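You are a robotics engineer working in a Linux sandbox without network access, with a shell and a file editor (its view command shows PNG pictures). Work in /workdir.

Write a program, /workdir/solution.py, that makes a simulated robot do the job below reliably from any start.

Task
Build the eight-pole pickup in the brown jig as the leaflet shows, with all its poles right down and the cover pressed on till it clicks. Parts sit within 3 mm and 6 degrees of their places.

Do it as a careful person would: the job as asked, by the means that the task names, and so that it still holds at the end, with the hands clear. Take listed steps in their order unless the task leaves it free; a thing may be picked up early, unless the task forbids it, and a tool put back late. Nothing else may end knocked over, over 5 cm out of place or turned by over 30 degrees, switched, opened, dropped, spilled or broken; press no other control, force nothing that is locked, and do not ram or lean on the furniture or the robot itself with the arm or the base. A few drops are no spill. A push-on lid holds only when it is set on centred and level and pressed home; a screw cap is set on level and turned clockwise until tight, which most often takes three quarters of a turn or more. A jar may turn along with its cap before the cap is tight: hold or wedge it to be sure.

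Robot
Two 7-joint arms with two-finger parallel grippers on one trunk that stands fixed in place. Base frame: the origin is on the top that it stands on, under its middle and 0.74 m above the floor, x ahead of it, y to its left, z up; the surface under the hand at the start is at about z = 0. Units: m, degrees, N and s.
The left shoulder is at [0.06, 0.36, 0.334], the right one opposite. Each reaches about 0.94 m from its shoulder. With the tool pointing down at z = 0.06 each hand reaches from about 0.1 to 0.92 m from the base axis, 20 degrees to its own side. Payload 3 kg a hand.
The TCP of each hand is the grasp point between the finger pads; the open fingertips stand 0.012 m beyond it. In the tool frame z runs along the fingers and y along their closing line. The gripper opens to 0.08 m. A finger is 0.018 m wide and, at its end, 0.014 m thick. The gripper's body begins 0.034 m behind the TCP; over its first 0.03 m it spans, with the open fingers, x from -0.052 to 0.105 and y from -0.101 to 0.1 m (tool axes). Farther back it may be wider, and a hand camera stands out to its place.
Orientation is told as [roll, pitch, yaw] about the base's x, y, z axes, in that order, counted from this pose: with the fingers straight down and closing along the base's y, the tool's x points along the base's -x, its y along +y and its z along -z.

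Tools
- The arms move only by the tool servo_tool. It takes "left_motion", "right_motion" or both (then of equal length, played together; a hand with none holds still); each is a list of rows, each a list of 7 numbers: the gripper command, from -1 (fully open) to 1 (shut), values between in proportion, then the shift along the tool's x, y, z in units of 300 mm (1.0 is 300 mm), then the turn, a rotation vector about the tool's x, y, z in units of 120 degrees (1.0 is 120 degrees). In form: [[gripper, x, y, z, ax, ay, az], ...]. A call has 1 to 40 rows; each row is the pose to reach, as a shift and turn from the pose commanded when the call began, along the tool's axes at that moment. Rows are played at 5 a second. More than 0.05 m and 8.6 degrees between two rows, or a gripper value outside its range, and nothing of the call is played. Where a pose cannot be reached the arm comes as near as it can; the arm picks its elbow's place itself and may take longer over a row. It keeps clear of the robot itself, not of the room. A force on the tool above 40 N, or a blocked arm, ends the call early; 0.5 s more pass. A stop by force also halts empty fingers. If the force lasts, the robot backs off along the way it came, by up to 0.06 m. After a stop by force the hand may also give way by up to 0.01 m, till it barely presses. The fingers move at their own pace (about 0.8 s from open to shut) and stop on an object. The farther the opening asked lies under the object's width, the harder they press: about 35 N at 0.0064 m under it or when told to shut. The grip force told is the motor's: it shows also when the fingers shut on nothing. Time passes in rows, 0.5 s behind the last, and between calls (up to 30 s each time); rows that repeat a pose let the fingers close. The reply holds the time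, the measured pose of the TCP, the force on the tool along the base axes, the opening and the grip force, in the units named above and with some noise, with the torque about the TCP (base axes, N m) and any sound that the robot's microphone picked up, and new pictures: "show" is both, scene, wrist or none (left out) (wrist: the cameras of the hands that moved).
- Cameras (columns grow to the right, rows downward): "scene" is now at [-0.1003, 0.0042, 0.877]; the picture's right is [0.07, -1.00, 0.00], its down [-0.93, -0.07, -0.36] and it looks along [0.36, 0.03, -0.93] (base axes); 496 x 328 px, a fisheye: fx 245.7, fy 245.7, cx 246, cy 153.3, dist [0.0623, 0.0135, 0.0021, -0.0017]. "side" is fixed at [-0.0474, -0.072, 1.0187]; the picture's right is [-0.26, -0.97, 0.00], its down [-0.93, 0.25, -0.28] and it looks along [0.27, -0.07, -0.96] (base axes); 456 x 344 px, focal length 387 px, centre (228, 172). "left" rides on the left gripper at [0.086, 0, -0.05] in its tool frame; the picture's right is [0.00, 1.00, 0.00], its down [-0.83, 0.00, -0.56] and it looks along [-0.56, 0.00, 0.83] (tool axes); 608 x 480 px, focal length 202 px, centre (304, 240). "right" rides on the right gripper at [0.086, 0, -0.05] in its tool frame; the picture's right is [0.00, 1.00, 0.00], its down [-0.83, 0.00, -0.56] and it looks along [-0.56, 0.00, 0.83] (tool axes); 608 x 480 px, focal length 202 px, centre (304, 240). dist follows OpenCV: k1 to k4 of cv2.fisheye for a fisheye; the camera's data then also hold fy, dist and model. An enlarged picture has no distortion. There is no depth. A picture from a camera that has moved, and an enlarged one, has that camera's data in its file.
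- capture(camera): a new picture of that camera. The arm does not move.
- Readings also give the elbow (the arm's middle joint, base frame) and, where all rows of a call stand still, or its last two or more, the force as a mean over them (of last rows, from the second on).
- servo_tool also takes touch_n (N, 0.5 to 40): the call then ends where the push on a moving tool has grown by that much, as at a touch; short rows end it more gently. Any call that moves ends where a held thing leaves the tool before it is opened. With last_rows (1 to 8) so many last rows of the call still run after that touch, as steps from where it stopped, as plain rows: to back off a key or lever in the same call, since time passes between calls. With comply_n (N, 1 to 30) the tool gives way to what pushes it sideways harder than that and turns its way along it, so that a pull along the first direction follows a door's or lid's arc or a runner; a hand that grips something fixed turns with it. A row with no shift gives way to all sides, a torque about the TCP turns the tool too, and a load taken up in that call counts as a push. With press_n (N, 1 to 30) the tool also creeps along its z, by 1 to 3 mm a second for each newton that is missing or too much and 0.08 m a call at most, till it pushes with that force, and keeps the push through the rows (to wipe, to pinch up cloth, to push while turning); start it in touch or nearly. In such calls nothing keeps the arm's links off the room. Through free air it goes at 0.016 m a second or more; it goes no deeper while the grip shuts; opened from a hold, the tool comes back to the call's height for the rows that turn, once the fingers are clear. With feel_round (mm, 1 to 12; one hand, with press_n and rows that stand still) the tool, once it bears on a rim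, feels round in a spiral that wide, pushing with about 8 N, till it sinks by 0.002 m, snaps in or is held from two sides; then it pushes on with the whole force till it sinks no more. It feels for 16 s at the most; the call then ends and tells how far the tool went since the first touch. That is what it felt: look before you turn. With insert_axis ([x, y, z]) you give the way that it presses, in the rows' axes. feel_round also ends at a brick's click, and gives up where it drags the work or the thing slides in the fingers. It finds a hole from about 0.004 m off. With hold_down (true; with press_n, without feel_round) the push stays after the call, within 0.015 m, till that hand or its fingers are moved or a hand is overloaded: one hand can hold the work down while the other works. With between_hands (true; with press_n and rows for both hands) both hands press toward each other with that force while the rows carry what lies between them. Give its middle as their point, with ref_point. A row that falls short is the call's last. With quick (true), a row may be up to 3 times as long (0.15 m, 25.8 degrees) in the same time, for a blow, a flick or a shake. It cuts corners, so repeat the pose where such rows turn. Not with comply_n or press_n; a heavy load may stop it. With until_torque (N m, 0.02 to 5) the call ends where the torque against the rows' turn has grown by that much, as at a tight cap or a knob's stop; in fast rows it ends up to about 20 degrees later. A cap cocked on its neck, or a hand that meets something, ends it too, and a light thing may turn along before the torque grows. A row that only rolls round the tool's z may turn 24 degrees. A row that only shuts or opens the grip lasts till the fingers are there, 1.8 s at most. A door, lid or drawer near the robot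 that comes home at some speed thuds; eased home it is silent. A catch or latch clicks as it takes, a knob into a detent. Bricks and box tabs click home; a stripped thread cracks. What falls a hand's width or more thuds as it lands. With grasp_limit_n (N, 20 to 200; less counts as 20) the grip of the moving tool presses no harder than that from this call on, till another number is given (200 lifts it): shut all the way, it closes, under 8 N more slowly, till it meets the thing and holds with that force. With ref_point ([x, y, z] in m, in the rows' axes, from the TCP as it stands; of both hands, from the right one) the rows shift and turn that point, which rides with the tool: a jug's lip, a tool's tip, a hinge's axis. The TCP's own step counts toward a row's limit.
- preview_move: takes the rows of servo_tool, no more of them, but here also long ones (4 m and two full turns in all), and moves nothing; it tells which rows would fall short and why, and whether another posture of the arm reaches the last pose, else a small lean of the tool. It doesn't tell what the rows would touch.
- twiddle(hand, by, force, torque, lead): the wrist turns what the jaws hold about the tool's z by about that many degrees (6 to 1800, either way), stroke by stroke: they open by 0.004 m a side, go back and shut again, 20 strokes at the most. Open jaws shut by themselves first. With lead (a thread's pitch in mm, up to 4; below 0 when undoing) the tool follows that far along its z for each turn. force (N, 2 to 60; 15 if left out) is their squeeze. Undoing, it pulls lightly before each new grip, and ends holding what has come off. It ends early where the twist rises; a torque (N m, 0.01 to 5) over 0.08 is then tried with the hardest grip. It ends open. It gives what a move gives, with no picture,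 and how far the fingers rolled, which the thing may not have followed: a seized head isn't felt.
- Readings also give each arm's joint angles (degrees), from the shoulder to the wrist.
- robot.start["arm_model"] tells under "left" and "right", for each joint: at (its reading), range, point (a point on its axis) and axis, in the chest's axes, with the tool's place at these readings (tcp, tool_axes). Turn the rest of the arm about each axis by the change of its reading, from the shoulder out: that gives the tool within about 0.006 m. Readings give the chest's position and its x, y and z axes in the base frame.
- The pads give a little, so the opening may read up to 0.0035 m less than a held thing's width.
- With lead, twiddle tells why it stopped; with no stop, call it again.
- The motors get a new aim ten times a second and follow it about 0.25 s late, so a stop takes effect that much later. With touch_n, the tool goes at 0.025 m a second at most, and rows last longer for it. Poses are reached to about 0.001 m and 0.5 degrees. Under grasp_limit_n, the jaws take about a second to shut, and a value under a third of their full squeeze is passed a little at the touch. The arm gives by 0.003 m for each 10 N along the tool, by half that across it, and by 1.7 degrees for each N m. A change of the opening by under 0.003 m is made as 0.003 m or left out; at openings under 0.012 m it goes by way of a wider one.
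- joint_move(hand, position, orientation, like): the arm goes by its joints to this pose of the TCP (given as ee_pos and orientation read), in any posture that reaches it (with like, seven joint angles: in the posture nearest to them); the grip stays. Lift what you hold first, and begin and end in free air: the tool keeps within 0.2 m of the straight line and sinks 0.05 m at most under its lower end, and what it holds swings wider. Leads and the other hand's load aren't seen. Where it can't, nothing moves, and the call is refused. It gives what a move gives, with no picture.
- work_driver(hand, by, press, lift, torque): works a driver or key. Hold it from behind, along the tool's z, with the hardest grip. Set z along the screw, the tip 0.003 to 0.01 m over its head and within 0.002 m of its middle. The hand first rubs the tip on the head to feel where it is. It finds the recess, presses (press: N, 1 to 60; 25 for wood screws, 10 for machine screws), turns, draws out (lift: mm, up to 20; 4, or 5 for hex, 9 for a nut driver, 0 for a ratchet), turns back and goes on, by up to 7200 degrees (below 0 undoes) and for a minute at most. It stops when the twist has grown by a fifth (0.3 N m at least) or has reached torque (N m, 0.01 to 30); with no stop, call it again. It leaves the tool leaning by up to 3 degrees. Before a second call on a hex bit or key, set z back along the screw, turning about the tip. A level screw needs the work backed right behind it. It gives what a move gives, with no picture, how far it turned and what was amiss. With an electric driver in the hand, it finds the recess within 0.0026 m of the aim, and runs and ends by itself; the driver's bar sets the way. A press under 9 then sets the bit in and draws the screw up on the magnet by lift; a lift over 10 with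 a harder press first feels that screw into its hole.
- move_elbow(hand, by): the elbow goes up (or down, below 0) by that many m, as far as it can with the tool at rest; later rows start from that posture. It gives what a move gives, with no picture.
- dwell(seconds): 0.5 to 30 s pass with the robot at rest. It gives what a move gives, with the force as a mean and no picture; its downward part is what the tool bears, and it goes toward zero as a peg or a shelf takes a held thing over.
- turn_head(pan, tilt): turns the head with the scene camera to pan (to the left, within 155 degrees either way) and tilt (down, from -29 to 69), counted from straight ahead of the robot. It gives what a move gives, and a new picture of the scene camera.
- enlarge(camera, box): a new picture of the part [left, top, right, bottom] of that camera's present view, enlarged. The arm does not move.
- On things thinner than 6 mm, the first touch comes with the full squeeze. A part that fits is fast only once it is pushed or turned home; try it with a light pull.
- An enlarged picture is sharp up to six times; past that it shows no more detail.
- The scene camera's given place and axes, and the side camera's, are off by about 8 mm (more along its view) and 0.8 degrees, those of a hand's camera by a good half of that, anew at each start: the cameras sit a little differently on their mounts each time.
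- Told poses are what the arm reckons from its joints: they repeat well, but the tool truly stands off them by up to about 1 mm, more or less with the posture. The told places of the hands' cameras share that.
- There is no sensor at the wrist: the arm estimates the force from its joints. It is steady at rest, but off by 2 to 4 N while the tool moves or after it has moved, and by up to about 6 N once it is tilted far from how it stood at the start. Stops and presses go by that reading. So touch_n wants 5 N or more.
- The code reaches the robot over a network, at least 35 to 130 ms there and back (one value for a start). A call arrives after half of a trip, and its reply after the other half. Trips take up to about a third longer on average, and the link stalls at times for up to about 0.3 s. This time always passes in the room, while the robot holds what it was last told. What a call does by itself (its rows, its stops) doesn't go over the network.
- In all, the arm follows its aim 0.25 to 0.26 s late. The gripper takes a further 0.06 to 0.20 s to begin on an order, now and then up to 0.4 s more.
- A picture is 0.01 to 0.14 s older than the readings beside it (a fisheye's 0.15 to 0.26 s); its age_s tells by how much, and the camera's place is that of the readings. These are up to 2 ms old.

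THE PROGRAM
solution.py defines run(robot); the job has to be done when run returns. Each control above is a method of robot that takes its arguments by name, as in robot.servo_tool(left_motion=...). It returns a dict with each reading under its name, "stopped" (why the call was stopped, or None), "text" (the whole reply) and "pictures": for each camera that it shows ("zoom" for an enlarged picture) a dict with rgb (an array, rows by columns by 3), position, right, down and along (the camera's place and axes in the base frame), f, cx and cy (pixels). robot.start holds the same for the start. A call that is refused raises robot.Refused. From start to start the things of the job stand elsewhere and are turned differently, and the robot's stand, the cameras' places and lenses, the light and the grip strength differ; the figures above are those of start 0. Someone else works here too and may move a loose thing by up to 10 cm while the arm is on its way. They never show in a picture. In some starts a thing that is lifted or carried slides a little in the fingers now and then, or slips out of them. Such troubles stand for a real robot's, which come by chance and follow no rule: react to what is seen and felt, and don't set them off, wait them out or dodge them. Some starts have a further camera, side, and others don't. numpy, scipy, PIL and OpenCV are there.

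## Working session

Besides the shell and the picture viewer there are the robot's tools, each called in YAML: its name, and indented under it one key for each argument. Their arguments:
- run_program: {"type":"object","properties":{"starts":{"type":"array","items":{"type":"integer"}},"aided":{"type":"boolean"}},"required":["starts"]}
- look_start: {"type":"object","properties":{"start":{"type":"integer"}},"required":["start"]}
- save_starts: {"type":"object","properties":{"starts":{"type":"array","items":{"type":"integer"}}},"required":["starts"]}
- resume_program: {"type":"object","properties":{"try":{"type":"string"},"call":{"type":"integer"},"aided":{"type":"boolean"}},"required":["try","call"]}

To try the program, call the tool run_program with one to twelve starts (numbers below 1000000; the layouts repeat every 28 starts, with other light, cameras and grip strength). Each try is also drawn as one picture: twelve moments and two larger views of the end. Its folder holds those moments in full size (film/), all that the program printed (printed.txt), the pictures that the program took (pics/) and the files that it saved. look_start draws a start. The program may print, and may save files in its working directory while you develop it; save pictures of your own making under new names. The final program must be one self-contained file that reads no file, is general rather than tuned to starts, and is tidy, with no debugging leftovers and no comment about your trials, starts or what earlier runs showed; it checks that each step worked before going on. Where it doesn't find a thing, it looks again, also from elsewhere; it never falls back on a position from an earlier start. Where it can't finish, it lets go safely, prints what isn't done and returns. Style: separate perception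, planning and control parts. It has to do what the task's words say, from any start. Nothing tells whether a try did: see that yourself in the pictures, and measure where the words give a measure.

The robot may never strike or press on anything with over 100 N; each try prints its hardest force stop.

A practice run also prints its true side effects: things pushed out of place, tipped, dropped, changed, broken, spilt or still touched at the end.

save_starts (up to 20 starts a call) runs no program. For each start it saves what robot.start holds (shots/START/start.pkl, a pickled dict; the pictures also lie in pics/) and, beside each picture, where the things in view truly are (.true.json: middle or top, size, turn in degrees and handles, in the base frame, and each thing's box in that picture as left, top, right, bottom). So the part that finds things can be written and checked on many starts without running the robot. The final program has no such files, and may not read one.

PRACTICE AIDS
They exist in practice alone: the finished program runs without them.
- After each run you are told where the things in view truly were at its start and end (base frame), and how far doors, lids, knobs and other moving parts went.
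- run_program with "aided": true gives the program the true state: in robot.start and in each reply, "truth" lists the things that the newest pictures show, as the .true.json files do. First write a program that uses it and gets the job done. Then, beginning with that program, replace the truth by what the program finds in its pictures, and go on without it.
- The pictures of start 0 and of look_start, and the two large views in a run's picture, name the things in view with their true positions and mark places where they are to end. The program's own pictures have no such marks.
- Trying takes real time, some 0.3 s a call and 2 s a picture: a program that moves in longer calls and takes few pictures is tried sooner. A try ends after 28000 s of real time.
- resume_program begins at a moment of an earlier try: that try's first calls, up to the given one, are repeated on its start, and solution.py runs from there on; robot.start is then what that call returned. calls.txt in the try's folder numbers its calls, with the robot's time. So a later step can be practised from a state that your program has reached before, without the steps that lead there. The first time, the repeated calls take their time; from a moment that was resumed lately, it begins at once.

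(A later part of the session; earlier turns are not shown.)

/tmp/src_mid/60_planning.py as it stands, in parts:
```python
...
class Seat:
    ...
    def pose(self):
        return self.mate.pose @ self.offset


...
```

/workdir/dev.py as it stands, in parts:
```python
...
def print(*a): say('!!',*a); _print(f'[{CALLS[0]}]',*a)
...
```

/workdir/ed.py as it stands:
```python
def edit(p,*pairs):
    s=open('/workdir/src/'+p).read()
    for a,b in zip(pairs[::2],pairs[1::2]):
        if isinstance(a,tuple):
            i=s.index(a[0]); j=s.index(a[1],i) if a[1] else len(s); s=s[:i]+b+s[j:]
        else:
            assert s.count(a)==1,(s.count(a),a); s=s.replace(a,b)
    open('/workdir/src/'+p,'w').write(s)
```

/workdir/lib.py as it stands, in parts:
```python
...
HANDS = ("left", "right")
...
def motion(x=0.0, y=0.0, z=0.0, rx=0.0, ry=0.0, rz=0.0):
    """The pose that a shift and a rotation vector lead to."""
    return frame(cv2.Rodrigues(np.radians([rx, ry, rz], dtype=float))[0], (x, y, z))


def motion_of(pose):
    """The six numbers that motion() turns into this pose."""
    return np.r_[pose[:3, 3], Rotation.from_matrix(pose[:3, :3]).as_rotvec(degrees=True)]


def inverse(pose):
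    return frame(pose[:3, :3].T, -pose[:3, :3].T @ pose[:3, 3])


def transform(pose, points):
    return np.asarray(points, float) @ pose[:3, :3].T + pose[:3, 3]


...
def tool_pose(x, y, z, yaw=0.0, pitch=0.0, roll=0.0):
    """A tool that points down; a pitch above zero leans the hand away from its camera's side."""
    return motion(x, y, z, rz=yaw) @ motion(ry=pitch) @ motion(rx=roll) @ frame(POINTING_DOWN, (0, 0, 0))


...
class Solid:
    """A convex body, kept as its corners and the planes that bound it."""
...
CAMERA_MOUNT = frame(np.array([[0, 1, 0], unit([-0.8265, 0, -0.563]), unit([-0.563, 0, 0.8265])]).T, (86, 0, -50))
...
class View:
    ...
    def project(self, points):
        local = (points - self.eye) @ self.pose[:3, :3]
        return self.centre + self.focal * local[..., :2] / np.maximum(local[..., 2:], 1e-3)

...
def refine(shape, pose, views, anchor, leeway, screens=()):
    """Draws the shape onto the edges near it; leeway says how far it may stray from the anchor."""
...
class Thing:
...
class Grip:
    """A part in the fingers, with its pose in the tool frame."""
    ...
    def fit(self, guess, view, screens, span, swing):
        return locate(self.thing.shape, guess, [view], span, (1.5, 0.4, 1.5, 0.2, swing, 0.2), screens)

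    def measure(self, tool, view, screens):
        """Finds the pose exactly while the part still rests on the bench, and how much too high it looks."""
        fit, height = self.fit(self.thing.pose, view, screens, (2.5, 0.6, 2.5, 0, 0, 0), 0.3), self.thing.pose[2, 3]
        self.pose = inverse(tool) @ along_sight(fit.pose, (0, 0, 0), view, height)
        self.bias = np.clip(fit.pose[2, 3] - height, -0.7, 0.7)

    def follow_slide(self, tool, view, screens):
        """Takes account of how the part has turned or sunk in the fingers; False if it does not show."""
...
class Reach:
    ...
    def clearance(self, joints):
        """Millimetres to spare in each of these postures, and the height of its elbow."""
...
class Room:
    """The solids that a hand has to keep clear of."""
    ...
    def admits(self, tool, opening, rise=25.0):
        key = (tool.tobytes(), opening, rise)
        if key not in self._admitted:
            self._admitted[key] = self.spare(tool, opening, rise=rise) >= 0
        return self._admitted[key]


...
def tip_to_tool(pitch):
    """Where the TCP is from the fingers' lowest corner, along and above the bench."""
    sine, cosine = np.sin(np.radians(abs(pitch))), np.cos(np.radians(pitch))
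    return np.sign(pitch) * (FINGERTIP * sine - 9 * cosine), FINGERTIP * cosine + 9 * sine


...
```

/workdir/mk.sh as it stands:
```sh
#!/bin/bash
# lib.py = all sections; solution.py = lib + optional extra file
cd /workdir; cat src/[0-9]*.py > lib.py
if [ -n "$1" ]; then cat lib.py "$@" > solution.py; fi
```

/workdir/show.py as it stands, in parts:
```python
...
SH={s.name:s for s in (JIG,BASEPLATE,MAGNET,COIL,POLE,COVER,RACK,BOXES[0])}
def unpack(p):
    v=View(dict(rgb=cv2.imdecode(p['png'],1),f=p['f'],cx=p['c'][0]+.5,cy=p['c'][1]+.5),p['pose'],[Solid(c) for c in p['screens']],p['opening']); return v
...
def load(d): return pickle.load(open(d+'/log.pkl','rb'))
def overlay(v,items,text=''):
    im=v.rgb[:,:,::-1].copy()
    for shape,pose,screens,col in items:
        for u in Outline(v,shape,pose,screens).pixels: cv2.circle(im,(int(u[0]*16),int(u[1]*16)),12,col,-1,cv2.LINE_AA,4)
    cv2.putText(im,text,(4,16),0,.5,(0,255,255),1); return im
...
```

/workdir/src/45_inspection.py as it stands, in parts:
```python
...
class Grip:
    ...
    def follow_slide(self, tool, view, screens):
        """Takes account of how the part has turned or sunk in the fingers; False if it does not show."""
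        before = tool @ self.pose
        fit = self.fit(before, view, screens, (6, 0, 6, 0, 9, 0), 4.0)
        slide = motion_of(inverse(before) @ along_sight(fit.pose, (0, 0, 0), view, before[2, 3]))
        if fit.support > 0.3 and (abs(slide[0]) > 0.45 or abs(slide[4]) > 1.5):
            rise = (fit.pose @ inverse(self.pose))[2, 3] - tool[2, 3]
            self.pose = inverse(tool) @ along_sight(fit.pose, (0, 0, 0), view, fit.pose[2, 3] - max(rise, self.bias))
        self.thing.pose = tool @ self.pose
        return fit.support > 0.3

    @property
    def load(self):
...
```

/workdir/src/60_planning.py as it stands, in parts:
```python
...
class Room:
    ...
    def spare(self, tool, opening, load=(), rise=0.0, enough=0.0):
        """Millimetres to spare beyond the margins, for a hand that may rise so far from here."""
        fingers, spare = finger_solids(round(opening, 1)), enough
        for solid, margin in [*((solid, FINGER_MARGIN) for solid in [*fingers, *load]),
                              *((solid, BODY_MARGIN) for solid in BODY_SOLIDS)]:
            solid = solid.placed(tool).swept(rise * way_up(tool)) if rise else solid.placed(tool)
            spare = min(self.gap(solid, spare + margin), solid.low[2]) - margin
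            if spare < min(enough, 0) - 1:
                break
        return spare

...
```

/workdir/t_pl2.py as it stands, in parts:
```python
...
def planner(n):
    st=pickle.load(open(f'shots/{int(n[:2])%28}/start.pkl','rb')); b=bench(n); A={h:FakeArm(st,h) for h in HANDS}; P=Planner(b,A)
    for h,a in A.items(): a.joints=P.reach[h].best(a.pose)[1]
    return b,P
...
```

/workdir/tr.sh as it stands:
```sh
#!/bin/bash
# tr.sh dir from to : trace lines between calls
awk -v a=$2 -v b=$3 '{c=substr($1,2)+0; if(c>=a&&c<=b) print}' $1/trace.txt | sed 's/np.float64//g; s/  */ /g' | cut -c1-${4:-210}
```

```bash
cd /workdir && sed -i 's/if spare < min(enough, 0) - 1:/if spare < min(enough, 0):/' src/60_planning.py && ./mk.sh && cat > t_slide4.py <<'E'
from show import *
import off
Q=pickle.load(open('pairs.pkl','rb')); ims=[]
for d,a,b in Q:
    s=a['shape']; va,vb=unpack(a['views'][0]),unpack(b['views'][0]); ta=va.pose@inverse(CAMERA_MOUNT); tb=vb.pose@inverse(CAMERA_MOUNT); S=[Solid(c) for c in b['screens']]
    if s not in ('pole','magnet'): continue
    g=Grip(Thing(SH[s],a['guess']),ta,10); g.measure(ta,va,[Solid(c) for c in a['screens']]); p0=g.pose; before=tb@p0
    f=g.fit(before,vb,S,(6,0,6,0,9,0),4.0); g.follow_slide(tb,vb,S); m=motion_of(inverse(p0)@g.pose)[[0,2,4]]
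    if abs(m[0])>0.7 or abs(m[2])>1.4:
        n=refine(SH[s],before,[vb],before,np.array((.3,.4,.5,.2,.5,.2)),S)
        print(s,d,m,f'slid {f.support:.2f} still {n.support:.2f}')
        if s=='pole' and len(ims)<6:
            im=overlay(vb,[(SH[s],f.pose,S,(0,255,0))]); u=vb.project(transform(f.pose,(0,0,12))).astype(int); ims.append(cv2.getRectSubPix(im,(230,330),tuple(map(float,u))))
cv2.imwrite('v/a.png',np.hstack(ims))
E
./py t_slide4.py
```

```text
pole 025_start31 [-0.84 -0.01  0.13] slid 0.70 still 0.66
magnet 025_start42 [ 0.82 -0.03  1.37] slid 0.81 still 0.74
magnet 025_start49 [ 0.1  -0.41 -1.76] slid 0.68 still 0.66
magnet 025_start50 [ 0.71 -1.31  2.93] slid 0.74 still 0.56
magnet 026_start40 [ 0.42 -1.76 -5.02] slid 0.63 still 0.56
pole 026_start41 [ 2.09 -1.08 -0.74] slid 0.32 still 0.29
pole 026_start41 [ 1.17 -0.18  0.13] slid 0.61 still 0.25
magnet 026_start43 [-0.02  0.73  2.17] slid 0.72 still 0.61
pole 026_start45 [ 0.64  0.03 -1.65] slid 0.38 still 0.33
magnet 026_start56 [ 1.13 -0.04  0.67] slid 0.80 still 0.79
magnet 029_start102 [-0.14 -0.75 -1.56] slid 0.79 still 0.61
pole 029_start102 [-0.15 -0.03 -2.6 ] slid 0.66 still 0.56
magnet 029_start103 [ 0.91 -2.07 -5.82] slid 0.74 still 0.53
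pole 029_start104 [-0.15  0.21 -1.74] slid 0.67 still 0.67
magnet 029_start105 [ 0.83 -0.08 -0.85] slid 0.82 still 0.69
pole 029_start107 [ 0.49 -0.47  4.98] slid 0.67 still 0.50
magnet 029_start108 [1.81 0.03 0.33] slid 0.84 still 0.68
pole 029_start108 [ 0.07  0.25 -2.03] slid 0.74 still 0.72
pole 029_start108 [ 0.04  0.22 -1.93] slid 0.73 still 0.73
```

View /workdir/v/a.png

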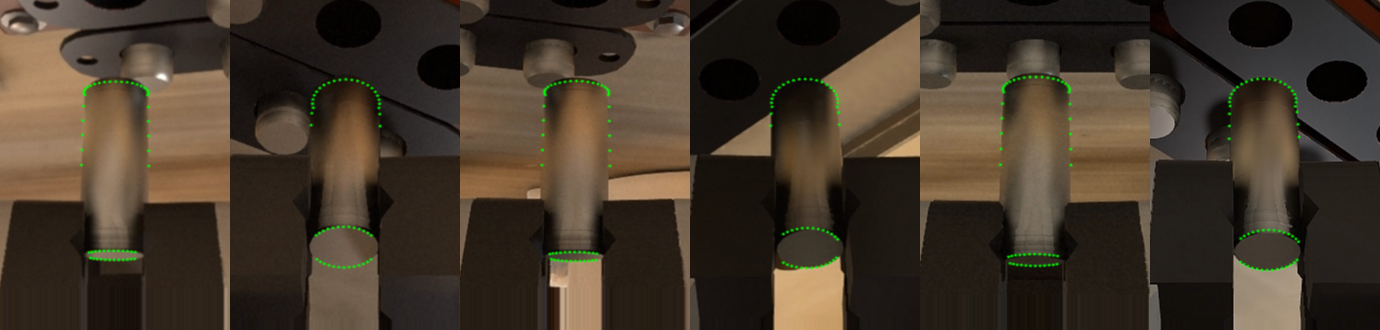

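```bash
cd /workdir && cat > e1.py <<'E'
from ed import edit
edit('45_inspection.py','if fit.support > 0.3 and (abs(slide','if fit.support > 0.45 and (abs(slide','''        return fit.support > 0.3

    @property''','''        return fit.support > 0.22

    @property''')
E
PYTHONPATH=/workdir python3 e1.py; ./mk.sh; ./tr.sh runs/029_start105 434 452 260 | grep -v "sighting\|SURV" | cut -c1-250 | head -24; ./tr.sh runs/029_start105 355 369 260 | grep -v "sighting\|SURV" | cut -c1-250 | head -24;  grep -h "MOVE" runs/02[569]*/trace.txt | sed 's/np.float64//g; s/  */ /g' | awk -F, '{c=$4; gsub(/[() ]/,"",c); if (c+0>11) print}' | cut -c1-130
```

```text
[434] MOVE pole ('left', 'pole', 'relay', 12.6, '[ 117. -250. 30. -120. -33. 0.]', (20.5), '[ 220. -256. 30. -90. -31. -0.]')
[439] l jump t=660 [ 212. -138. 177. -65. -4. -7.] True q [ 52. 8. 20. 136. 7. 31. 1.] dq 1 w 20.6 
[439] l jump t=660 [ 212. -138. 177. -65. -4. -7.] False q [ 52. 8. 20. 136. 7. 31. 1.] dq 58 w 20.6 
[440] l jump t=661 [ 212. -138. 268. -64. -4. -7.] True q [ 51. -2. 21. 133. 10. 45. -0.] dq 15 w 20.6 
[440] l jump t=661 [ 212. -138. 268. -64. -4. -7.] False q [ 51. -2. 21. 133. 10. 45. -0.] dq 57 w 20.6 
[441] l jump t=662 [ 205. -149. 272. -69. -6. -8.] True q [ 51. -2. 21. 132. 12. 44. -5.] dq 1 w 20.6 
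[441] l jump t=662 [ 205. -149. 272. -69. -6. -8.] False q [ 51. -2. 21. 132. 12. 44. -5.] dq 60 w 20.6 
[443] l follow t=665 [ 117.3 -249.8 69.1 -120.2 -32.8 0.2] err [0.52 0.29 0.74] F [-0.1 -0.2 0.4] w 20.6 
[443] arrived q [ 42. 42. 40. 128. 6. -5. -58.] planned [ 44. 48. 37. 125. 3. -8. -57.] clear [-3.]
[445] l follow t=666 [ 118.2 -249.4 47.4 -120.2 -32.9 0.2] err [0.09 0.09 0.25] F [-0.9 0.9 0.7] w 20.6 
[446] l follow t=668 [ 118.7 -249.4 29.9 -120.1 -32.9 0.2] err [ 0.59 0.09 -0.07] F [-1. 0.8 1.7] w 20.6 {'touch_n': 8.0} 
[447] l follow t=670 [ 118.7 -249.4 29.9 -120.1 -32.9 0.2] err [ 0.53 0.08 -0.06] F [-1. 0.8 1.7] w 8.1 
[448] l follow t=672 [ 118.8 -249.1 79.3 -120.1 -32.9 0.2] err [0.64 0.37 0.19] F [ 0. 1. -0.6] w 8.1 
[449] l jump t=674 [ 220. -256. 80. -90. -31. -0.] True q [ 55. 36. 20. 125. 5. -9. -27.] dq 2 w 8.1 
[451] l follow t=675 [ 220.5 -255.5 79.6 -90.2 -30.9 -0.1] err [0.5 0.51 0.35] F [-1.3 0.3 -0.2] w 8.1 
[451] arrived q [ 55. 36. 20. 125. 5. -9. -27.] planned [ 57. 44. 18. 122. 2. -14. -25.] clear [21.]
[452] l follow t=678 [ 220.2 -255.7 33.8 -90.2 -30.9 -0.1] err [ 0.2 0.31 -0.31] F [-1.1 0.9 2.2] w 8.1 {'touch_n': 6.0} 
[355] l follow t=523 [ 236.2 -189.3 16.2 3.7 -0.2 -0.1] err [-0.19 -0.46 0.2 ] F [-0.5 1.8 1.2] w 62.3 {'touch_n': 8.0} 
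[356] l follow t=525 [ 236. -189.2 16. 4.1 -0.2 -0.1] err [-0.37 -0.32 -0.02] F [-0.7 1.7 2.2] w 50.5 
[357] l follow t=527 [ 236.5 -189.2 65.1 4.2 0.1 0.2] err [ 0.13 -0.32 -0.12] F [-0.7 1.2 -1.5] w 50.5 
[359] l follow t=528 [ 340. -154.8 65. 0.1 -0. 0.2] err [ 0. 0.16 -0.2 ] F [-1.8 0.3 0. ] w 50.5 
[359] arrived q [ 48. 32. 13. 118. -13. 31. 71.] planned [ 60. 38. 2. 117. -2. 26. 63.] clear [144.]
[360] l follow t=531 [ 339.6 -155.2 19.9 0.1 -0. 0.2] err [-0.4 -0.24 -0.1 ] F [-0.6 0.7 1.8] w 50.5 {'touch_n': 6.0} 
[361] l follow t=533 [ 340.2 -155.6 15.9 0.1 -0.2 -0.1] err [ 0.2 -0.64 4.9 ] F [-1. 1.1 0.4] w 50.5 {'touch_n': 6.0} NO stopped in row 6 (left hand): the force on the tool changed by as much as was asked; the commanded pose now li 
[362] l follow t=534 [ 339.8 -155.1 15.9 0.1 -0.2 -0.1] err [-0.2 -0.14 4.9 ] F [-1.1 0.7 0. ] w 50.5 {'touch_n': 6.0} NO stopped in row 3 (left hand): the force on the tool changed by as much as was asked; the commanded pose now li 
[363] l follow t=536 [ 340.3 -155.2 16. 0.1 0.2 -0.1] err [ 0.5 -0.1 0.1] F [-0.8 1.2 -0.1] w 58.6 
[364] l follow t=538 [ 340.3 -155.1 60.8 0.1 0.2 -0.1] err [ 0.5 -0.08 0.02] F [-1.1 1.3 -1.7] w 58.6 
[365] MOVE pole ('left', 'pole', 'relay', 11.0, '[ 117. -250. 30. -120. -33. 0.]', (20.5), '[ 220. -256. 30. -90. -31. -0.]')
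[65] MOVE magnet ('right', 'magnet', 'relay', 17.1, '[ 94. -511. 18. -101. 40. 0.]', (22.8), '[ 256. -258. 18. 45. 40. -0.]')
[116] MOVE coil ('left', 'coil', 'drag', 12.0, '[ 200. -380. 26. 161. -22. 0.]', 36.0, '[ 224. -384. 26. -149. -22. 0.]')
[129] MOVE coil ('left', 'coil', 'drag', 16.2, '[ 203. -381. 26. 168. -12. -0.]', 36.0, '[ 218. -387. 26. -142. -12. 0.]')
[169] MOVE coil ('right', 'coil', 'relay', 19.5, '[ 194. -529. 22. -104. 40. 0.]', (33.5), '[ 213. -367. 22. -45. 40. -0.]')
[60] MOVE baseplate ('left', 'baseplate', 'relay', 12.1, '[ 209. -282. 16. 88. 40. 0.]', (57.6), '[ 191. -246. 16. 45. 40. -0.]')
[110] MOVE magnet ('right', 'magnet', 'relay', 16.5, '[ 253. -546. 18. 149. -20. 0.]', (22.8), '[ 220. -395. 18. 180. -20. 0.]')
[422] MOVE pole ('right', 'pole', 'relay', 15.7, '[ 132. -497. 30. -60. 40. 0.]', (20.5), '[ 220. -475. 30. -30. 40. 0.]')
[354] MOVE pole ('left', 'pole', 'relay', 18.4, '[ 116. -250. 30. -105. -33. 0.]', (20.5), '[ 220. -256. 30. -90. -31. -0.]')
[359] MOVE pole ('left', 'pole', 'relay', 14.7, '[ 116. -250. 30. -120. -27. 0.]', (20.5), '[ 260. -275. 30. -90. -27. -0.]')
[360] MOVE pole ('left', 'pole', 'relay', 16.6, '[ 116. -250. 30. -90. -33. 0.]', (20.5), '[ 260. -256. 30. -90. -31. -0.]')
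[1483] MOVE pole ('left', 'pole', 'relay', 11.4, '[ 116. -250. 30. -120. -33. 0.]', (20.5), '[ 239. -256. 30. -135. -31. -0.]')
[45] MOVE baseplate ('left', 'baseplate', 'relay', 14.8, '[ 148. -219. 16. 114. 30. 0.]', (57.6), '[ 204. -152. 16. 45. 30. 0.]')
[66] MOVE magnet ('left', 'magnet', 'drag', 17.5, '[ 197. -377. 21. 41. 42. 0.]', 22.0, '[ 233. -377. 21. 41. 42. 0.]')
[68] MOVE magnet ('right', 'magnet', 'drag', 30.6, '[ 197. -377. 21. 41. 42. 0.]', 22.0, '[ 233. -377. 21. 41. 42. 0.]')
[73] MOVE magnet ('right', 'magnet', 'relay', 26.9, '[ 208. -398. 17. 131. -10. 0.]', (16.3), '[ 240. -238. 17. 90. -10. -0.]')
[71] MOVE magnet ('left', 'magnet', 'drag', 18.0, '[ 196. -377. 21. 41. 42. 0.]', 22.0, '[ 232. -377. 21. 41. 42. 0.]')
[88] MOVE magnet ('left', 'magnet', 'drag', 15.4, '[ 190. -382. 21. -159. -28. 0.]', 22.0, '[ 226. -382. 21. -159. -28. 0.]')
[343] MOVE pole ('left', 'pole', 'relay', 18.4, '[ 117. -250. 30. -105. -33. 0.]', (20.5), '[ 240. -256. 30. -90. -31. -0.]')
[348] MOVE pole ('left', 'pole', 'relay', 14.6, '[ 117. -250. 30. -120. -27. 0.]', (20.5), '[ 240. -255. 30. -90. -27. -0.]')
[349] MOVE pole ('left', 'pole', 'relay', 16.5, '[ 117. -250. 30. -90. -33. 0.]', (20.5), '[ 240. -256. 30. -90. -31. -0.]')
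[376] MOVE pole ('left', 'pole', 'relay', 14.8, '[ 117. -250. 30. -135. -33. 0.]', (20.5), '[ 260. -296. 30. -105. -31. 0.]')
[377] MOVE pole ('left', 'pole', 'relay', 17.1, '[ 117. -250. 30. -150. -33. 0.]', (20.5), '[ 260. -296. 30. -105. -31. 0.]')
[434] MOVE pole ('left', 'pole', 'relay', 12.6, '[ 117. -250. 30. -120. -33. 0.]', (20.5), '[ 220. -256. 30. -90. -31. -0.]')
```

```bash
cd /workdir && ./py t_b.py runs/029_start105:1=105a=117,-250 runs/029_start101:0=101a=193,-381 && sed -i 's/int(n\[:2\])%28/int(n.rstrip("abcdefg"))%28/' t_pl2.py && cat > t_cap.py <<'E'
from t_pl2 import *
b,P=planner('105a'); b.loose=[]; b.fixtures=[]; b.built=[]; b.jig.pose=motion(900,900); room=Room(b)
def best(p,pitches):
    R=[]
    for pitch in pitches:
        for yaw in range(0,360,15):
            t=tool_pose(*p,15+tip_to_tool(pitch)[1],yaw,pitch)
            if not room.admits(t,16.5): continue
            for h in HANDS:
                s,q=P.reach[h].best(t)
                if q is not None: R.append((round(min(P.reach[h].clearance(q)[0][0],20)),-round(s,1),h[0],pitch,yaw))
    return max(R) if R else None
for bearing in (100,80,62,45,20,0,-20,-45,-70):
    for r in (112,125,140):
        p=np.array([60,-360])+r*np.array([np.cos(np.radians(bearing)),np.sin(np.radians(bearing))])
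        print(bearing,r,p.round(),best(p,(0,10,-10,20,-20,30,-27,40,-33)),'|',best(p,(48,56)),best(p,(-38,)))
E
./py t_cap.py | sed 's/np.float64//g'
```

```text
105a [] missing []
101a [] missing []
100 112 [  41. -250.] None | None None
100 125 [  38. -237.] None | None None
100 140 [  36. -222.] (6, (-4.2), 'l', -27, 285) | (1, (-3.8), 'r', 56, 60) None
80 112 [  79. -250.] None | None None
80 125 [  82. -237.] (-2, (-6.0), 'l', -33, 255) | (5, (-2.8), 'r', 56, 75) None
80 140 [  84. -222.] (12, (-1.1), 'l', -33, 255) | (18, (-0.8), 'r', 56, 75) None
62 112 [ 113. -261.] None | (-7, (-10.3), 'l', 56, 60) None
62 125 [ 119. -250.] (-1, (-5.1), 'l', -33, 240) | (6, (-2.6), 'r', 56, 60) None
62 140 [ 126. -236.] (14, (-0.6), 'l', -33, 240) | (20, (-0.8), 'r', 56, 60) None
45 112 [ 139. -281.] None | (-6, (-9.2), 'l', 56, 45) None
45 125 [ 148. -272.] (0, (-4.6), 'l', -33, 225) | (7, (-2.1), 'l', 56, 45) None
45 140 [ 159. -261.] (14, (-0.6), 'l', -33, 225) | (20, (-0.8), 'r', 56, 45) None
20 112 [ 165. -322.] None | (-8, (-10.3), 'l', 56, 15) None
20 125 [ 177. -317.] (-2, (-5.8), 'l', -33, 195) | (5, (-2.1), 'l', 56, 15) None
20 140 [ 192. -312.] (12, (-0.6), 'l', -33, 195) | (20, (-0.4), 'l', 56, 15) None
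0 112 [ 172. -360.] None | (-6, (-10.0), 'r', 56, 0) None
0 125 [ 185. -360.] (0, (-4.4), 'l', -33, 180) | (7, (-2.5), 'r', 56, 0) None
0 140 [ 200. -360.] (14, (-0.5), 'l', -33, 180) | (20, (-0.8), 'r', 56, 0) None
-20 112 [ 165. -398.] None | (-8, (-11.5), 'r', 56, 345) None
-20 125 [ 177. -403.] (-9, (-11.4), 'l', -33, 195) | (5, (-2.8), 'r', 56, 345) None
-20 140 [ 192. -408.] (5, (-2.1), 'l', -33, 195) | (20, (-0.7), 'r', 56, 345) None
-45 112 [ 139. -439.] None | (-6, (-10.0), 'r', 56, 315) None
-45 125 [ 148. -448.] None | (7, (-2.5), 'r', 56, 315) None
-45 140 [ 159. -459.] (1, (-12.2), 'r', -20, 135) | (20, (-0.8), 'r', 56, 315) None
-70 112 [  98. -465.] None | (-10, (-13.0), 'r', 56, 300) None
-70 125 [ 103. -477.] None | (5, (-2.8), 'r', 56, 285) None
-70 140 [ 108. -492.] (-2, (-13.6), 'r', -20, 105) | (20, (-0.8), 'r', 56, 285) None
```

```bash
cd /workdir && ls && wc -l src/*.py && cat mk.sh
```

```text
b.py
b2.py
ba.py
benches
c.py
c2.py
dev.py
dims.py
dims2.py
drops.pkl
ds.py
e1.py
ed.py
explib.py
he_b.pkl
lay.py
lib.py
mk.sh
off.py
oldlib.py
pairs.pkl
pics
pv.pkl
pvf.pkl
py
q1.py
q2.py
q3.py
q4.py
q5.py
runs
shots
show.py
slides.pkl
solution.py
src
start0
sv.py
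t_b.py
t_c2.py
t_cache.py
t_cal.py
t_cap.py
t_cl.py
t_cl2.py
t_cl3.py
t_cl4.py
t_d.py
t_f.py
t_face.py
t_ik.py
t_ln.py
t_ln2.py
t_ly.py
t_mem.py
t_pl.py
t_pl2.py
t_pole.py
t_pv.py
t_pv2.py
t_slide.py
t_slide2.py
t_slide3.py
t_slide4.py
t_st.py
t_st2.py
t_sv.py
t_sv2.py
t_sv3.py
t_sv4.py
t_v.py
t_vis.py
t_why.py
tr.sh
v
x1.py
x2.py
x3.py
x4.py
x5.py
xutil.py
   235 src/10_geometry.py
   201 src/20_parts.py
   167 src/30_vision.py
   527 src/40_survey.py
    86 src/45_inspection.py
    85 src/50_kinematics.py
   555 src/60_planning.py
   186 src/70_control.py
    98 src/75_pilot.py
   322 src/80_task.py
  2462 total
#!/bin/bash
# lib.py = all sections; solution.py = lib + optional extra file
cd /workdir; cat src/[0-9]*.py > lib.py
if [ -n "$1" ]; then cat lib.py "$@" > solution.py; fi
```

```bash
cd /workdir && cat src/10_geometry.py src/20_parts.py
```

```text
"""Builds the eight-pole pickup in its jig.

Lengths are in mm and angles in degrees; a pose is a 4 x 4 matrix. The file has
five parts: geometry, perception, planning, control and the task itself.
"""
import contextlib
import functools
import itertools
from dataclasses import dataclass

import cv2
import numpy as np
from scipy import ndimage
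from scipy.spatial import ConvexHull
from scipy.spatial.transform import Rotation

# =============================================================================
# Geometry
# =============================================================================

HANDS = ("left", "right")
UP = np.array([0.0, 0.0, 1.0])
POINTING_DOWN = np.diag([-1.0, 1.0, -1.0])
CORNERS = ((1, 1), (-1, 1), (-1, -1), (1, -1))


def frame(rotation, position):
    pose = np.eye(4)
    pose[:3, :3], pose[:3, 3] = rotation, position
    return pose


def motion(x=0.0, y=0.0, z=0.0, rx=0.0, ry=0.0, rz=0.0):
    """The pose that a shift and a rotation vector lead to."""
    return frame(cv2.Rodrigues(np.radians([rx, ry, rz], dtype=float))[0], (x, y, z))


def motion_of(pose):
    """The six numbers that motion() turns into this pose."""
    return np.r_[pose[:3, 3], Rotation.from_matrix(pose[:3, :3]).as_rotvec(degrees=True)]


def inverse(pose):
    return frame(pose[:3, :3].T, -pose[:3, :3].T @ pose[:3, 3])


def transform(pose, points):
    return np.asarray(points, float) @ pose[:3, :3].T + pose[:3, 3]


def shifted(pose, shift):
    """The pose moved along the base axes."""
    return frame(pose[:3, :3], pose[:3, 3] + shift)


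def yaw_of(pose):
    return np.degrees(np.arctan2(pose[1, 0], pose[0, 0]))


def tilt_of(pose):
    return np.degrees(np.arccos(np.clip(abs(pose[2, 2]), 0, 1)))


def flattened(pose, z=None):
    """The level pose with the same place and yaw."""
    return motion(pose[0, 3], pose[1, 3], pose[2, 3] if z is None else z, rz=yaw_of(pose))


def raised(pose, height):
    return shifted(pose, height * UP)


def tool_pose(x, y, z, yaw=0.0, pitch=0.0, roll=0.0):
    """A tool that points down; a pitch above zero leans the hand away from its camera's side."""
    return motion(x, y, z, rz=yaw) @ motion(ry=pitch) @ motion(rx=roll) @ frame(POINTING_DOWN, (0, 0, 0))


def station_of(tool):
    """The six numbers that tool_pose() turns into this pose."""
    x, y, z = (tool[:3, :3] @ POINTING_DOWN).T
    return np.r_[tool[:3, 3], np.degrees(np.arctan2((x[1], -x[2], y[2]), (x[0], np.hypot(*x[:2]), z[2])))]


def wrapped(angle):
    return (angle + 180) % 360 - 180


def gap_between(a, b):
    """Distance and angle from one pose to another."""
    step = motion_of(inverse(a) @ b)
    return np.linalg.norm(step[:3]), np.linalg.norm(step[3:])


def blend(a, b, share):
    return a @ motion(*(share * motion_of(inverse(a) @ b)))


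def unit(vectors):
    vectors = np.asarray(vectors, float)
    return vectors / np.maximum(np.linalg.norm(vectors, axis=-1, keepdims=True), 1e-9)


def rectangle(half_x, half_y, x=0.0, y=0.0, radius=0.0, pieces=5):
    """Corner points of a rectangle, anticlockwise, with rounded corners if asked."""
    turns = np.linspace(0, np.pi / 2, pieces + 1) if radius else np.zeros(1)
    return np.vstack([np.c_[x + sx * (half_x - radius) + radius * np.cos(turns + k * np.pi / 2),
                            y + sy * (half_y - radius) + radius * np.sin(turns + k * np.pi / 2)]
                      for k, (sx, sy) in enumerate(CORNERS)])


def ring(radius, x=0.0, y=0.0, pieces=16):
    turns = np.arange(pieces) * 2 * np.pi / pieces
    return np.c_[x + radius * np.cos(turns), y + radius * np.sin(turns)]


def distance_to_segment(points, start, end):
    share = ((points - start) @ (end - start) / np.sum((end - start) ** 2)).clip(0, 1)
    return np.linalg.norm(points - start - share[..., None] * (end - start), axis=-1)


class Solid:
    """A convex body, kept as its corners and the planes that bound it."""

    def __init__(self, corners, normals=None):
        self.corners = np.asarray(corners, float)
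        if normals is None:
            normals = np.unique(ConvexHull(self.corners).equations[:, :3].round(5), axis=0)
        self.normals, self.offsets = normals, (self.corners @ normals.T).max(axis=0)
        self.low, self.high = self.corners.min(axis=0), self.corners.max(axis=0)

    @classmethod
    def prism(cls, outline, foot, top):
        return cls([(*corner, z) for corner in outline for z in (foot, top)])

    @classmethod
    def box(cls, xs, ys, zs):
        return cls(list(itertools.product(xs, ys, zs)), np.vstack([np.eye(3), -np.eye(3)]))

    def placed(self, pose):
        return Solid(transform(pose, self.corners), self.normals @ pose[:3, :3].T)

    def swept(self, shift):
        """The room that the body takes up on a straight move."""
        sides = np.cross(self.normals, shift)
        sides = unit(sides[np.linalg.norm(sides, axis=1) > 1e-3])
        return Solid(np.vstack([self.corners, self.corners + shift]), np.vstack([self.normals, sides, -sides]))

    def distance(self, points):
        """A lower bound of the distance to each point; below zero inside."""
        return (points @ self.normals.T - self.offsets).max(axis=-1)

    def separation(self, other):
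        """A lower bound of the distance to another body; below zero if they may overlap."""
        return max(((other.corners @ self.normals.T).min(axis=0) - self.offsets).max(),
                   ((self.corners @ other.normals.T).min(axis=0) - other.offsets).max())

    def may_hide(self, points, eye):
        """False if one of its planes has the eye and all the points well outside."""
        return (np.minimum((points @ self.normals.T).min(axis=0), self.normals @ eye) - self.offsets).max() < 1

    def hides(self, points, eye, margin):
        """Whether the body, grown by the margin, lies between each point and the eye."""
        height = points @ self.normals.T - self.offsets - margin
        slope = (eye - points) @ self.normals.T
        slope[np.abs(slope) < 1e-9] = 1e-9
        crossing = -height / slope
        enter = np.where(slope < 0, crossing, 0.0).max(axis=1).clip(0.0)
        leave = np.where(slope > 0, crossing, 1.0).min(axis=1).clip(None, 1.0)
        return enter < leave


class Shape:
    """What a thing looks like: its edges, its upright rods and the solids that hide them."""

    def __init__(self, name, size, spacing=2.0):
        self.name, self.size, self.spacing = name, np.array(size, float), spacing
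        self.hull = Solid.prism(rectangle(size[0] / 2, size[1] / 2), 0, size[2])
        self.points, self.tangents = np.zeros((0, 3)), np.zeros((0, 3))
        self.solids, self.rods = [], []

    def as_in(self, view):
        """The shape as it was when this view was taken."""
        return self

    def add_line(self, start, end):
        start, end = np.array(start, float), np.array(end, float)
        count = max(1, round(np.linalg.norm(end - start) / self.spacing))
        shares = (np.arange(count)[:, None] + 0.5) / count
        self.points = np.vstack([self.points, start + shares * (end - start)])
        self.tangents = np.vstack([self.tangents, np.tile(unit(end - start), (count, 1))])

    def add_loop(self, outline, z):
        for start, end in zip(outline, np.roll(outline, -1, axis=0)):
            self.add_line((*start, z), (*end, z))

    def add_circle(self, radius, x, y, z, count=16):
        spokes = ring(1.0, pieces=count)
        self.points = np.vstack([self.points, np.c_[(x, y) + radius * spokes, np.full(count, z)]])
        self.tangents = np.vstack([self.tangents, np.c_[-spokes[:, 1], spokes[:, 0], np.zeros(count)]])

    def add_block(self, outline, foot, top, edges=("top",)):
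        self.solids.append(Solid.prism(outline, foot, top))
        if "top" in edges:
            self.add_loop(outline, top)
        if "foot" in edges:
            self.add_loop(outline, foot)
        if "sides" in edges:
            for corner in outline:
                self.add_line((*corner, foot), (*corner, top))

    def add_rod(self, radius, x, y, foot, top):
        self.rods.append((radius, x, y, foot, top))
        self.solids.append(Solid.prism(ring(radius, x, y, 12), foot, top))

    def edges_seen_from(self, eye):
        """Edge points and tangents, with the flanks that the rods show to this eye."""
        points, tangents = [self.points], [self.tangents]
        for radius, x, y, foot, top in self.rods:
            heights = np.linspace(foot, top, round((top - foot) / self.spacing) + 2)[1:-1]
            toward = eye[:2] - (x, y)
            bearing = np.arctan2(toward[1], toward[0])
            spread = np.arccos(min(1.0, radius / max(np.linalg.norm(toward), 1e-6)))
            for turn in (bearing - spread, bearing + spread):
                flank = (x + radius * np.cos(turn), y + radius * np.sin(turn))
                points.append(np.c_[np.tile(flank, (len(heights), 1)), heights])
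                tangents.append(np.tile(UP, (len(heights), 1)))
        return np.vstack(points), np.vstack(tangents)

    def resting(self, rx=0.0, ry=0.0):
        """The pose in which it touches the bench when tilted so, with its middle over the origin."""
        pose = motion(ry=ry) @ motion(rx=rx) @ motion(z=-self.size[2] / 2)
        return raised(pose, -self.hull.placed(pose).low[2])

    def solids_at(self, pose):
        return [solid.placed(pose) for solid in self.solids]


# ----------------------------------------------------------------------------- the things of the job
# Each shape has its origin in the middle of its foot, x along its length and z up.

JIG_TOP = 14.0
HOLE_PLACES = (-28.5, -9.5, 9.5, 28.5)
ROW_PLACES = (-11.8, 11.8)


def jig_shape():
    shape = Shape("jig", (138, 79, 18))
    shape.add_block(rectangle(68.8, 39.5), 0, JIG_TOP, edges=())
    shape.add_loop(rectangle(68.8, 39.5), JIG_TOP - 0.3)
    for side in (-1, 1):
        shape.add_block(rectangle(2.83, 30.07, side * 48.85), JIG_TOP, 16.85, edges=("top", "foot"))
    for sx, sy in CORNERS:
        shape.add_block(rectangle(14.92, 2.76, sx * 31.1, sy * 27.31), JIG_TOP, 16.85, edges=("top", "foot"))
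        shape.add_block(ring(3.2, sx * 61.1, sy * 30.0, 8), JIG_TOP, 18.0, edges=())
        shape.add_circle(5.17, sx * 61.1, sy * 30.0, 15.15)
    return shape


def baseplate_shape():
    shape = Shape("baseplate", (89.6, 46.6, 18))
    shape.add_block(rectangle(44.75, 23.35), 0, 2.2, edges=("top", "foot"))
    for side in (-1, 1):
        shape.add_block(rectangle(44.8, 2.52, 0, side * 20.75), 2.2, 8.0, edges=("top", "sides"))
        shape.add_block(rectangle(1.35, 5.8, side * 35.3), 2.2, 6.9)
    for sx, sy in CORNERS:
        shape.add_rod(1.5, sx * 40.25, sy * 11.8, 2.2, 15.0)
        shape.add_block(rectangle(1.93, 1.08, sx * 19.0, sy * 7.8), 2.2, 6.05)
    return shape


def magnet_shape():
    shape = Shape("magnet", (65.6, 11.8, 6), spacing=1.5)
    shape.add_block(rectangle(32.75, 5.87), 0, 5.95, edges=("top", "foot", "sides"))
    return shape


def coil_shape():
    shape = Shape("coil", (89, 22.5, 12))
    flange = rectangle(44.5, 11.25, radius=9.0)
    shape.add_block(flange, 0, 1.05, edges=("top", "foot"))
    shape.add_block(flange, 10.95, 12.0, edges=("top", "foot"))
    shape.add_block(rectangle(37, 10.3, radius=9.0, pieces=3), 1.05, 10.95, edges=())
    for x in HOLE_PLACES:
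        shape.add_circle(5.17, x, 0, 12.0)
    for side in (-1, 1):
        shape.add_circle(2.12, side * 40.27, 0, 12.0, count=10)
    shape.hull = Solid.prism(rectangle(44.5, 11.25, radius=9.0, pieces=2), 0, 12)
    return shape


@functools.lru_cache(maxsize=None)
def coil_face(filled):
    """The top of a built coil, with the heads of the poles in these holes."""
    shape = Shape("coil", COIL.size, spacing=3.0)
    shape.add_loop(rectangle(44.5, 11.25, radius=9.0), 12.0)
    for x in HOLE_PLACES:
        if x in filled:
            shape.add_circle(3.98, x, 0, 18.2, count=14)
        else:
            shape.add_circle(5.17, x, 0, 12.0, count=40)
    for side in (-1, 1):
        shape.add_circle(2.12, side * 40.27, 0, 12.0, count=20)
    return shape


def pole_head():
    """What shows of a pole in its seat."""
    shape = Shape("pole", (9.5, 9.5, 24), spacing=0.8)
    shape.add_rod(4.75, 0, 0, 19.0, 22.8)
    shape.add_circle(3.98, 0, 0, 24.0, count=36)
    return shape


def pole_shape():
    shape = Shape("pole", (9.5, 9.5, 24), spacing=2.4)
    shape.add_rod(4.75, 0, 0, 1.2, 22.8)
    shape.add_circle(3.98, 0, 0, 24.0, count=40)
    shape.add_circle(4.75, 0, 0, 1.2, count=36)
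    shape.hull = Solid.prism(ring(4.75, pieces=12), 0, 24)
    return shape


def fallen_pole_shape():
    """What shows of a pole that lies or leans."""
    shape = Shape("pole", (9.5, 9.5, 24), spacing=1.0)
    shape.add_rod(4.75, 0, 0, 1.2, 22.8)
    shape.hull = POLE.hull
    shape.solids = [Solid([(*point, z) for radius, z in ((3.98, 0), (4.75, 1.2), (4.75, 22.8), (3.98, 24))
                           for point in ring(radius)])]
    for z in (0.0, 24.0):
        shape.add_circle(3.98, 0, 0, z, count=30)
    return shape


def pole_end():
    shape = Shape("pole", (9.5, 9.5, 24))
    shape.add_circle(3.98, 0, 0, 24.0, count=40)
    return shape


def cover_shape():
    shape = Shape("cover", (94.6, 51.4, 16))
    shape.add_block(rectangle(47.3, 25.65, radius=3.2, pieces=2), 0, 15.5, edges=("foot",))
    shape.add_loop(rectangle(46.75, 25.2, radius=2.6, pieces=2), 16.0)
    for x, y in itertools.product(HOLE_PLACES, ROW_PLACES):
        shape.add_circle(5.7, x, y, 16.0)
    return shape


def rack_shape():
    shape = Shape("rack", (130, 61.6, 10))
    shape.add_block(rectangle(64.9, 30.8), 0, 10.0, edges=("top", "foot"))
    for x, y in itertools.product((-48, -16, 16, 48), (-16, 16)):
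        shape.add_circle(5.4, x, y, 10.0)
    return shape


def box_shape(length, width, height):
    shape = Shape("box", (length, width, height))
    shape.add_block(rectangle(length / 2, width / 2), 0, height, edges=("top", "foot", "sides"))
    return shape


def leaflet_shape():
    """A card that stands like a tent, with its printed face towards -x."""
    shape = Shape("leaflet", (193, 420, 265), spacing=12.0)
    shape.hull = Solid([(x, y, z) for y in (-210, 210) for x, z in ((-96.5, 0), (0, 265), (96.5, 0))])
    shape.solids.append(shape.hull)
    shape.add_line((-96.5, -210, 0), (-96.5, 210, 0))
    for y in (-210, 210):
        shape.add_line((-96.5, y, 0), (0, y, 265))
    return shape


JIG, BASEPLATE, MAGNET = jig_shape(), baseplate_shape(), magnet_shape()
COIL, POLE, COVER = coil_shape(), pole_shape(), cover_shape()
POLE_HEAD, POLE_END, FALLEN_POLE = pole_head(), pole_end(), fallen_pole_shape()
RACK, LEAFLET = rack_shape(), leaflet_shape()
BOXES = (box_shape(90, 52, 36), box_shape(100, 50, 34))

PARTS = ((BASEPLATE, 1), (MAGNET, 1), (COIL, 2), (POLE, 8), (COVER, 1))
LYING_POLE = POLE.resting(ry=90)


# ----------------------------------------------------------------------------- the hand, in the tool frame

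WIDE_OPEN = 80.0
FINGERTIP = 12.0
CAMERA_MOUNT = frame(np.array([[0, 1, 0], unit([-0.8265, 0, -0.563]), unit([-0.563, 0, 0.8265])]).T, (86, 0, -50))

# Edges of one finger that face the camera; y counts from the face of its pad.
FINGER_EDGES = (((8.84, 9.40, 9.61), (9.10, 9.33, -5.62)), ((8.69, 14.30, 9.47), (8.87, 14.35, -5.80)),
                ((8.13, 0.19, 10.17), (8.17, 9.20, 10.33)), ((10.51, 7.95, -5.97), (-8.69, 7.97, -5.95)),
                ((-8.84, 0.44, -5.28), (-8.71, 8.18, -5.56)), ((9.30, 15.85, -6.64), (10.36, 25.65, -23.13)),
                ((-8.79, 7.87, -5.79), (-9.92, 15.38, -18.81)), ((10.47, 25.14, -23.26), (10.44, 25.21, -35.26)))

FINGER_SOLIDS = (
    Solid.box((-9, 9), (0, 14.4), (-6, FINGERTIP - 0.5)),
    Solid([(sx * x, y, z) for sx in (-1, 1) for x, y, z in
           ((9.5, 8, -6), (9.5, 15.9, -6), (10.5, 25.7, -23), (10.5, 25.7, -35), (10.5, 12, -35))]))

BODY_SOLIDS = (
    Solid([(sx * x, sy * y, z) for sx, sy in CORNERS for x, y, z in ((20, 102, -34), (31, 104, -90), (31, 104, -112))]),
    Solid([(x, sy * 20, z) for sy in (-1, 1) for x, z in ((70, -42), (106, -46), (112, -85), (20, -112), (20, -80))]),
    Solid.box((-55, -15), (-20, 20), (-82, -42)),
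    Solid.prism(ring(46, pieces=8), -262, -112),
    Solid.prism(ring(88, pieces=8), -157, -118))

TRUNK = Solid.prism(ring(50), 0, 340)
ROBOT_COLUMNS = [TRUNK, *(Solid.prism(ring(88, 60, y), 0, 340) for y in (-360, 360))]


@functools.lru_cache(maxsize=64)
def finger_solids(opening):
    return [solid.placed(motion(y=side * opening / 2, rz=90 - 90 * side))
            for side in (-1, 1) for solid in FINGER_SOLIDS]


def hand_solids(opening):
    return [*finger_solids(opening), *BODY_SOLIDS]


class Fingers:
    """The edges of both fingers, at the opening that each view was taken with."""

    @staticmethod
    @functools.lru_cache(maxsize=8)
    def at(opening):
        shape = Shape("fingers", (18, opening + 50, 45), spacing=0.8)
        for side, edge in itertools.product((-1, 1), np.array(FINGER_EDGES)):
            start, end = (edge + (0, opening / 2, 0)) * (1, side, 1)
            shape.add_line(start + 0.08 * (end - start), end + 0.08 * (start - end))
        return shape

    def as_in(self, view):
        return self.at(view.opening)
```

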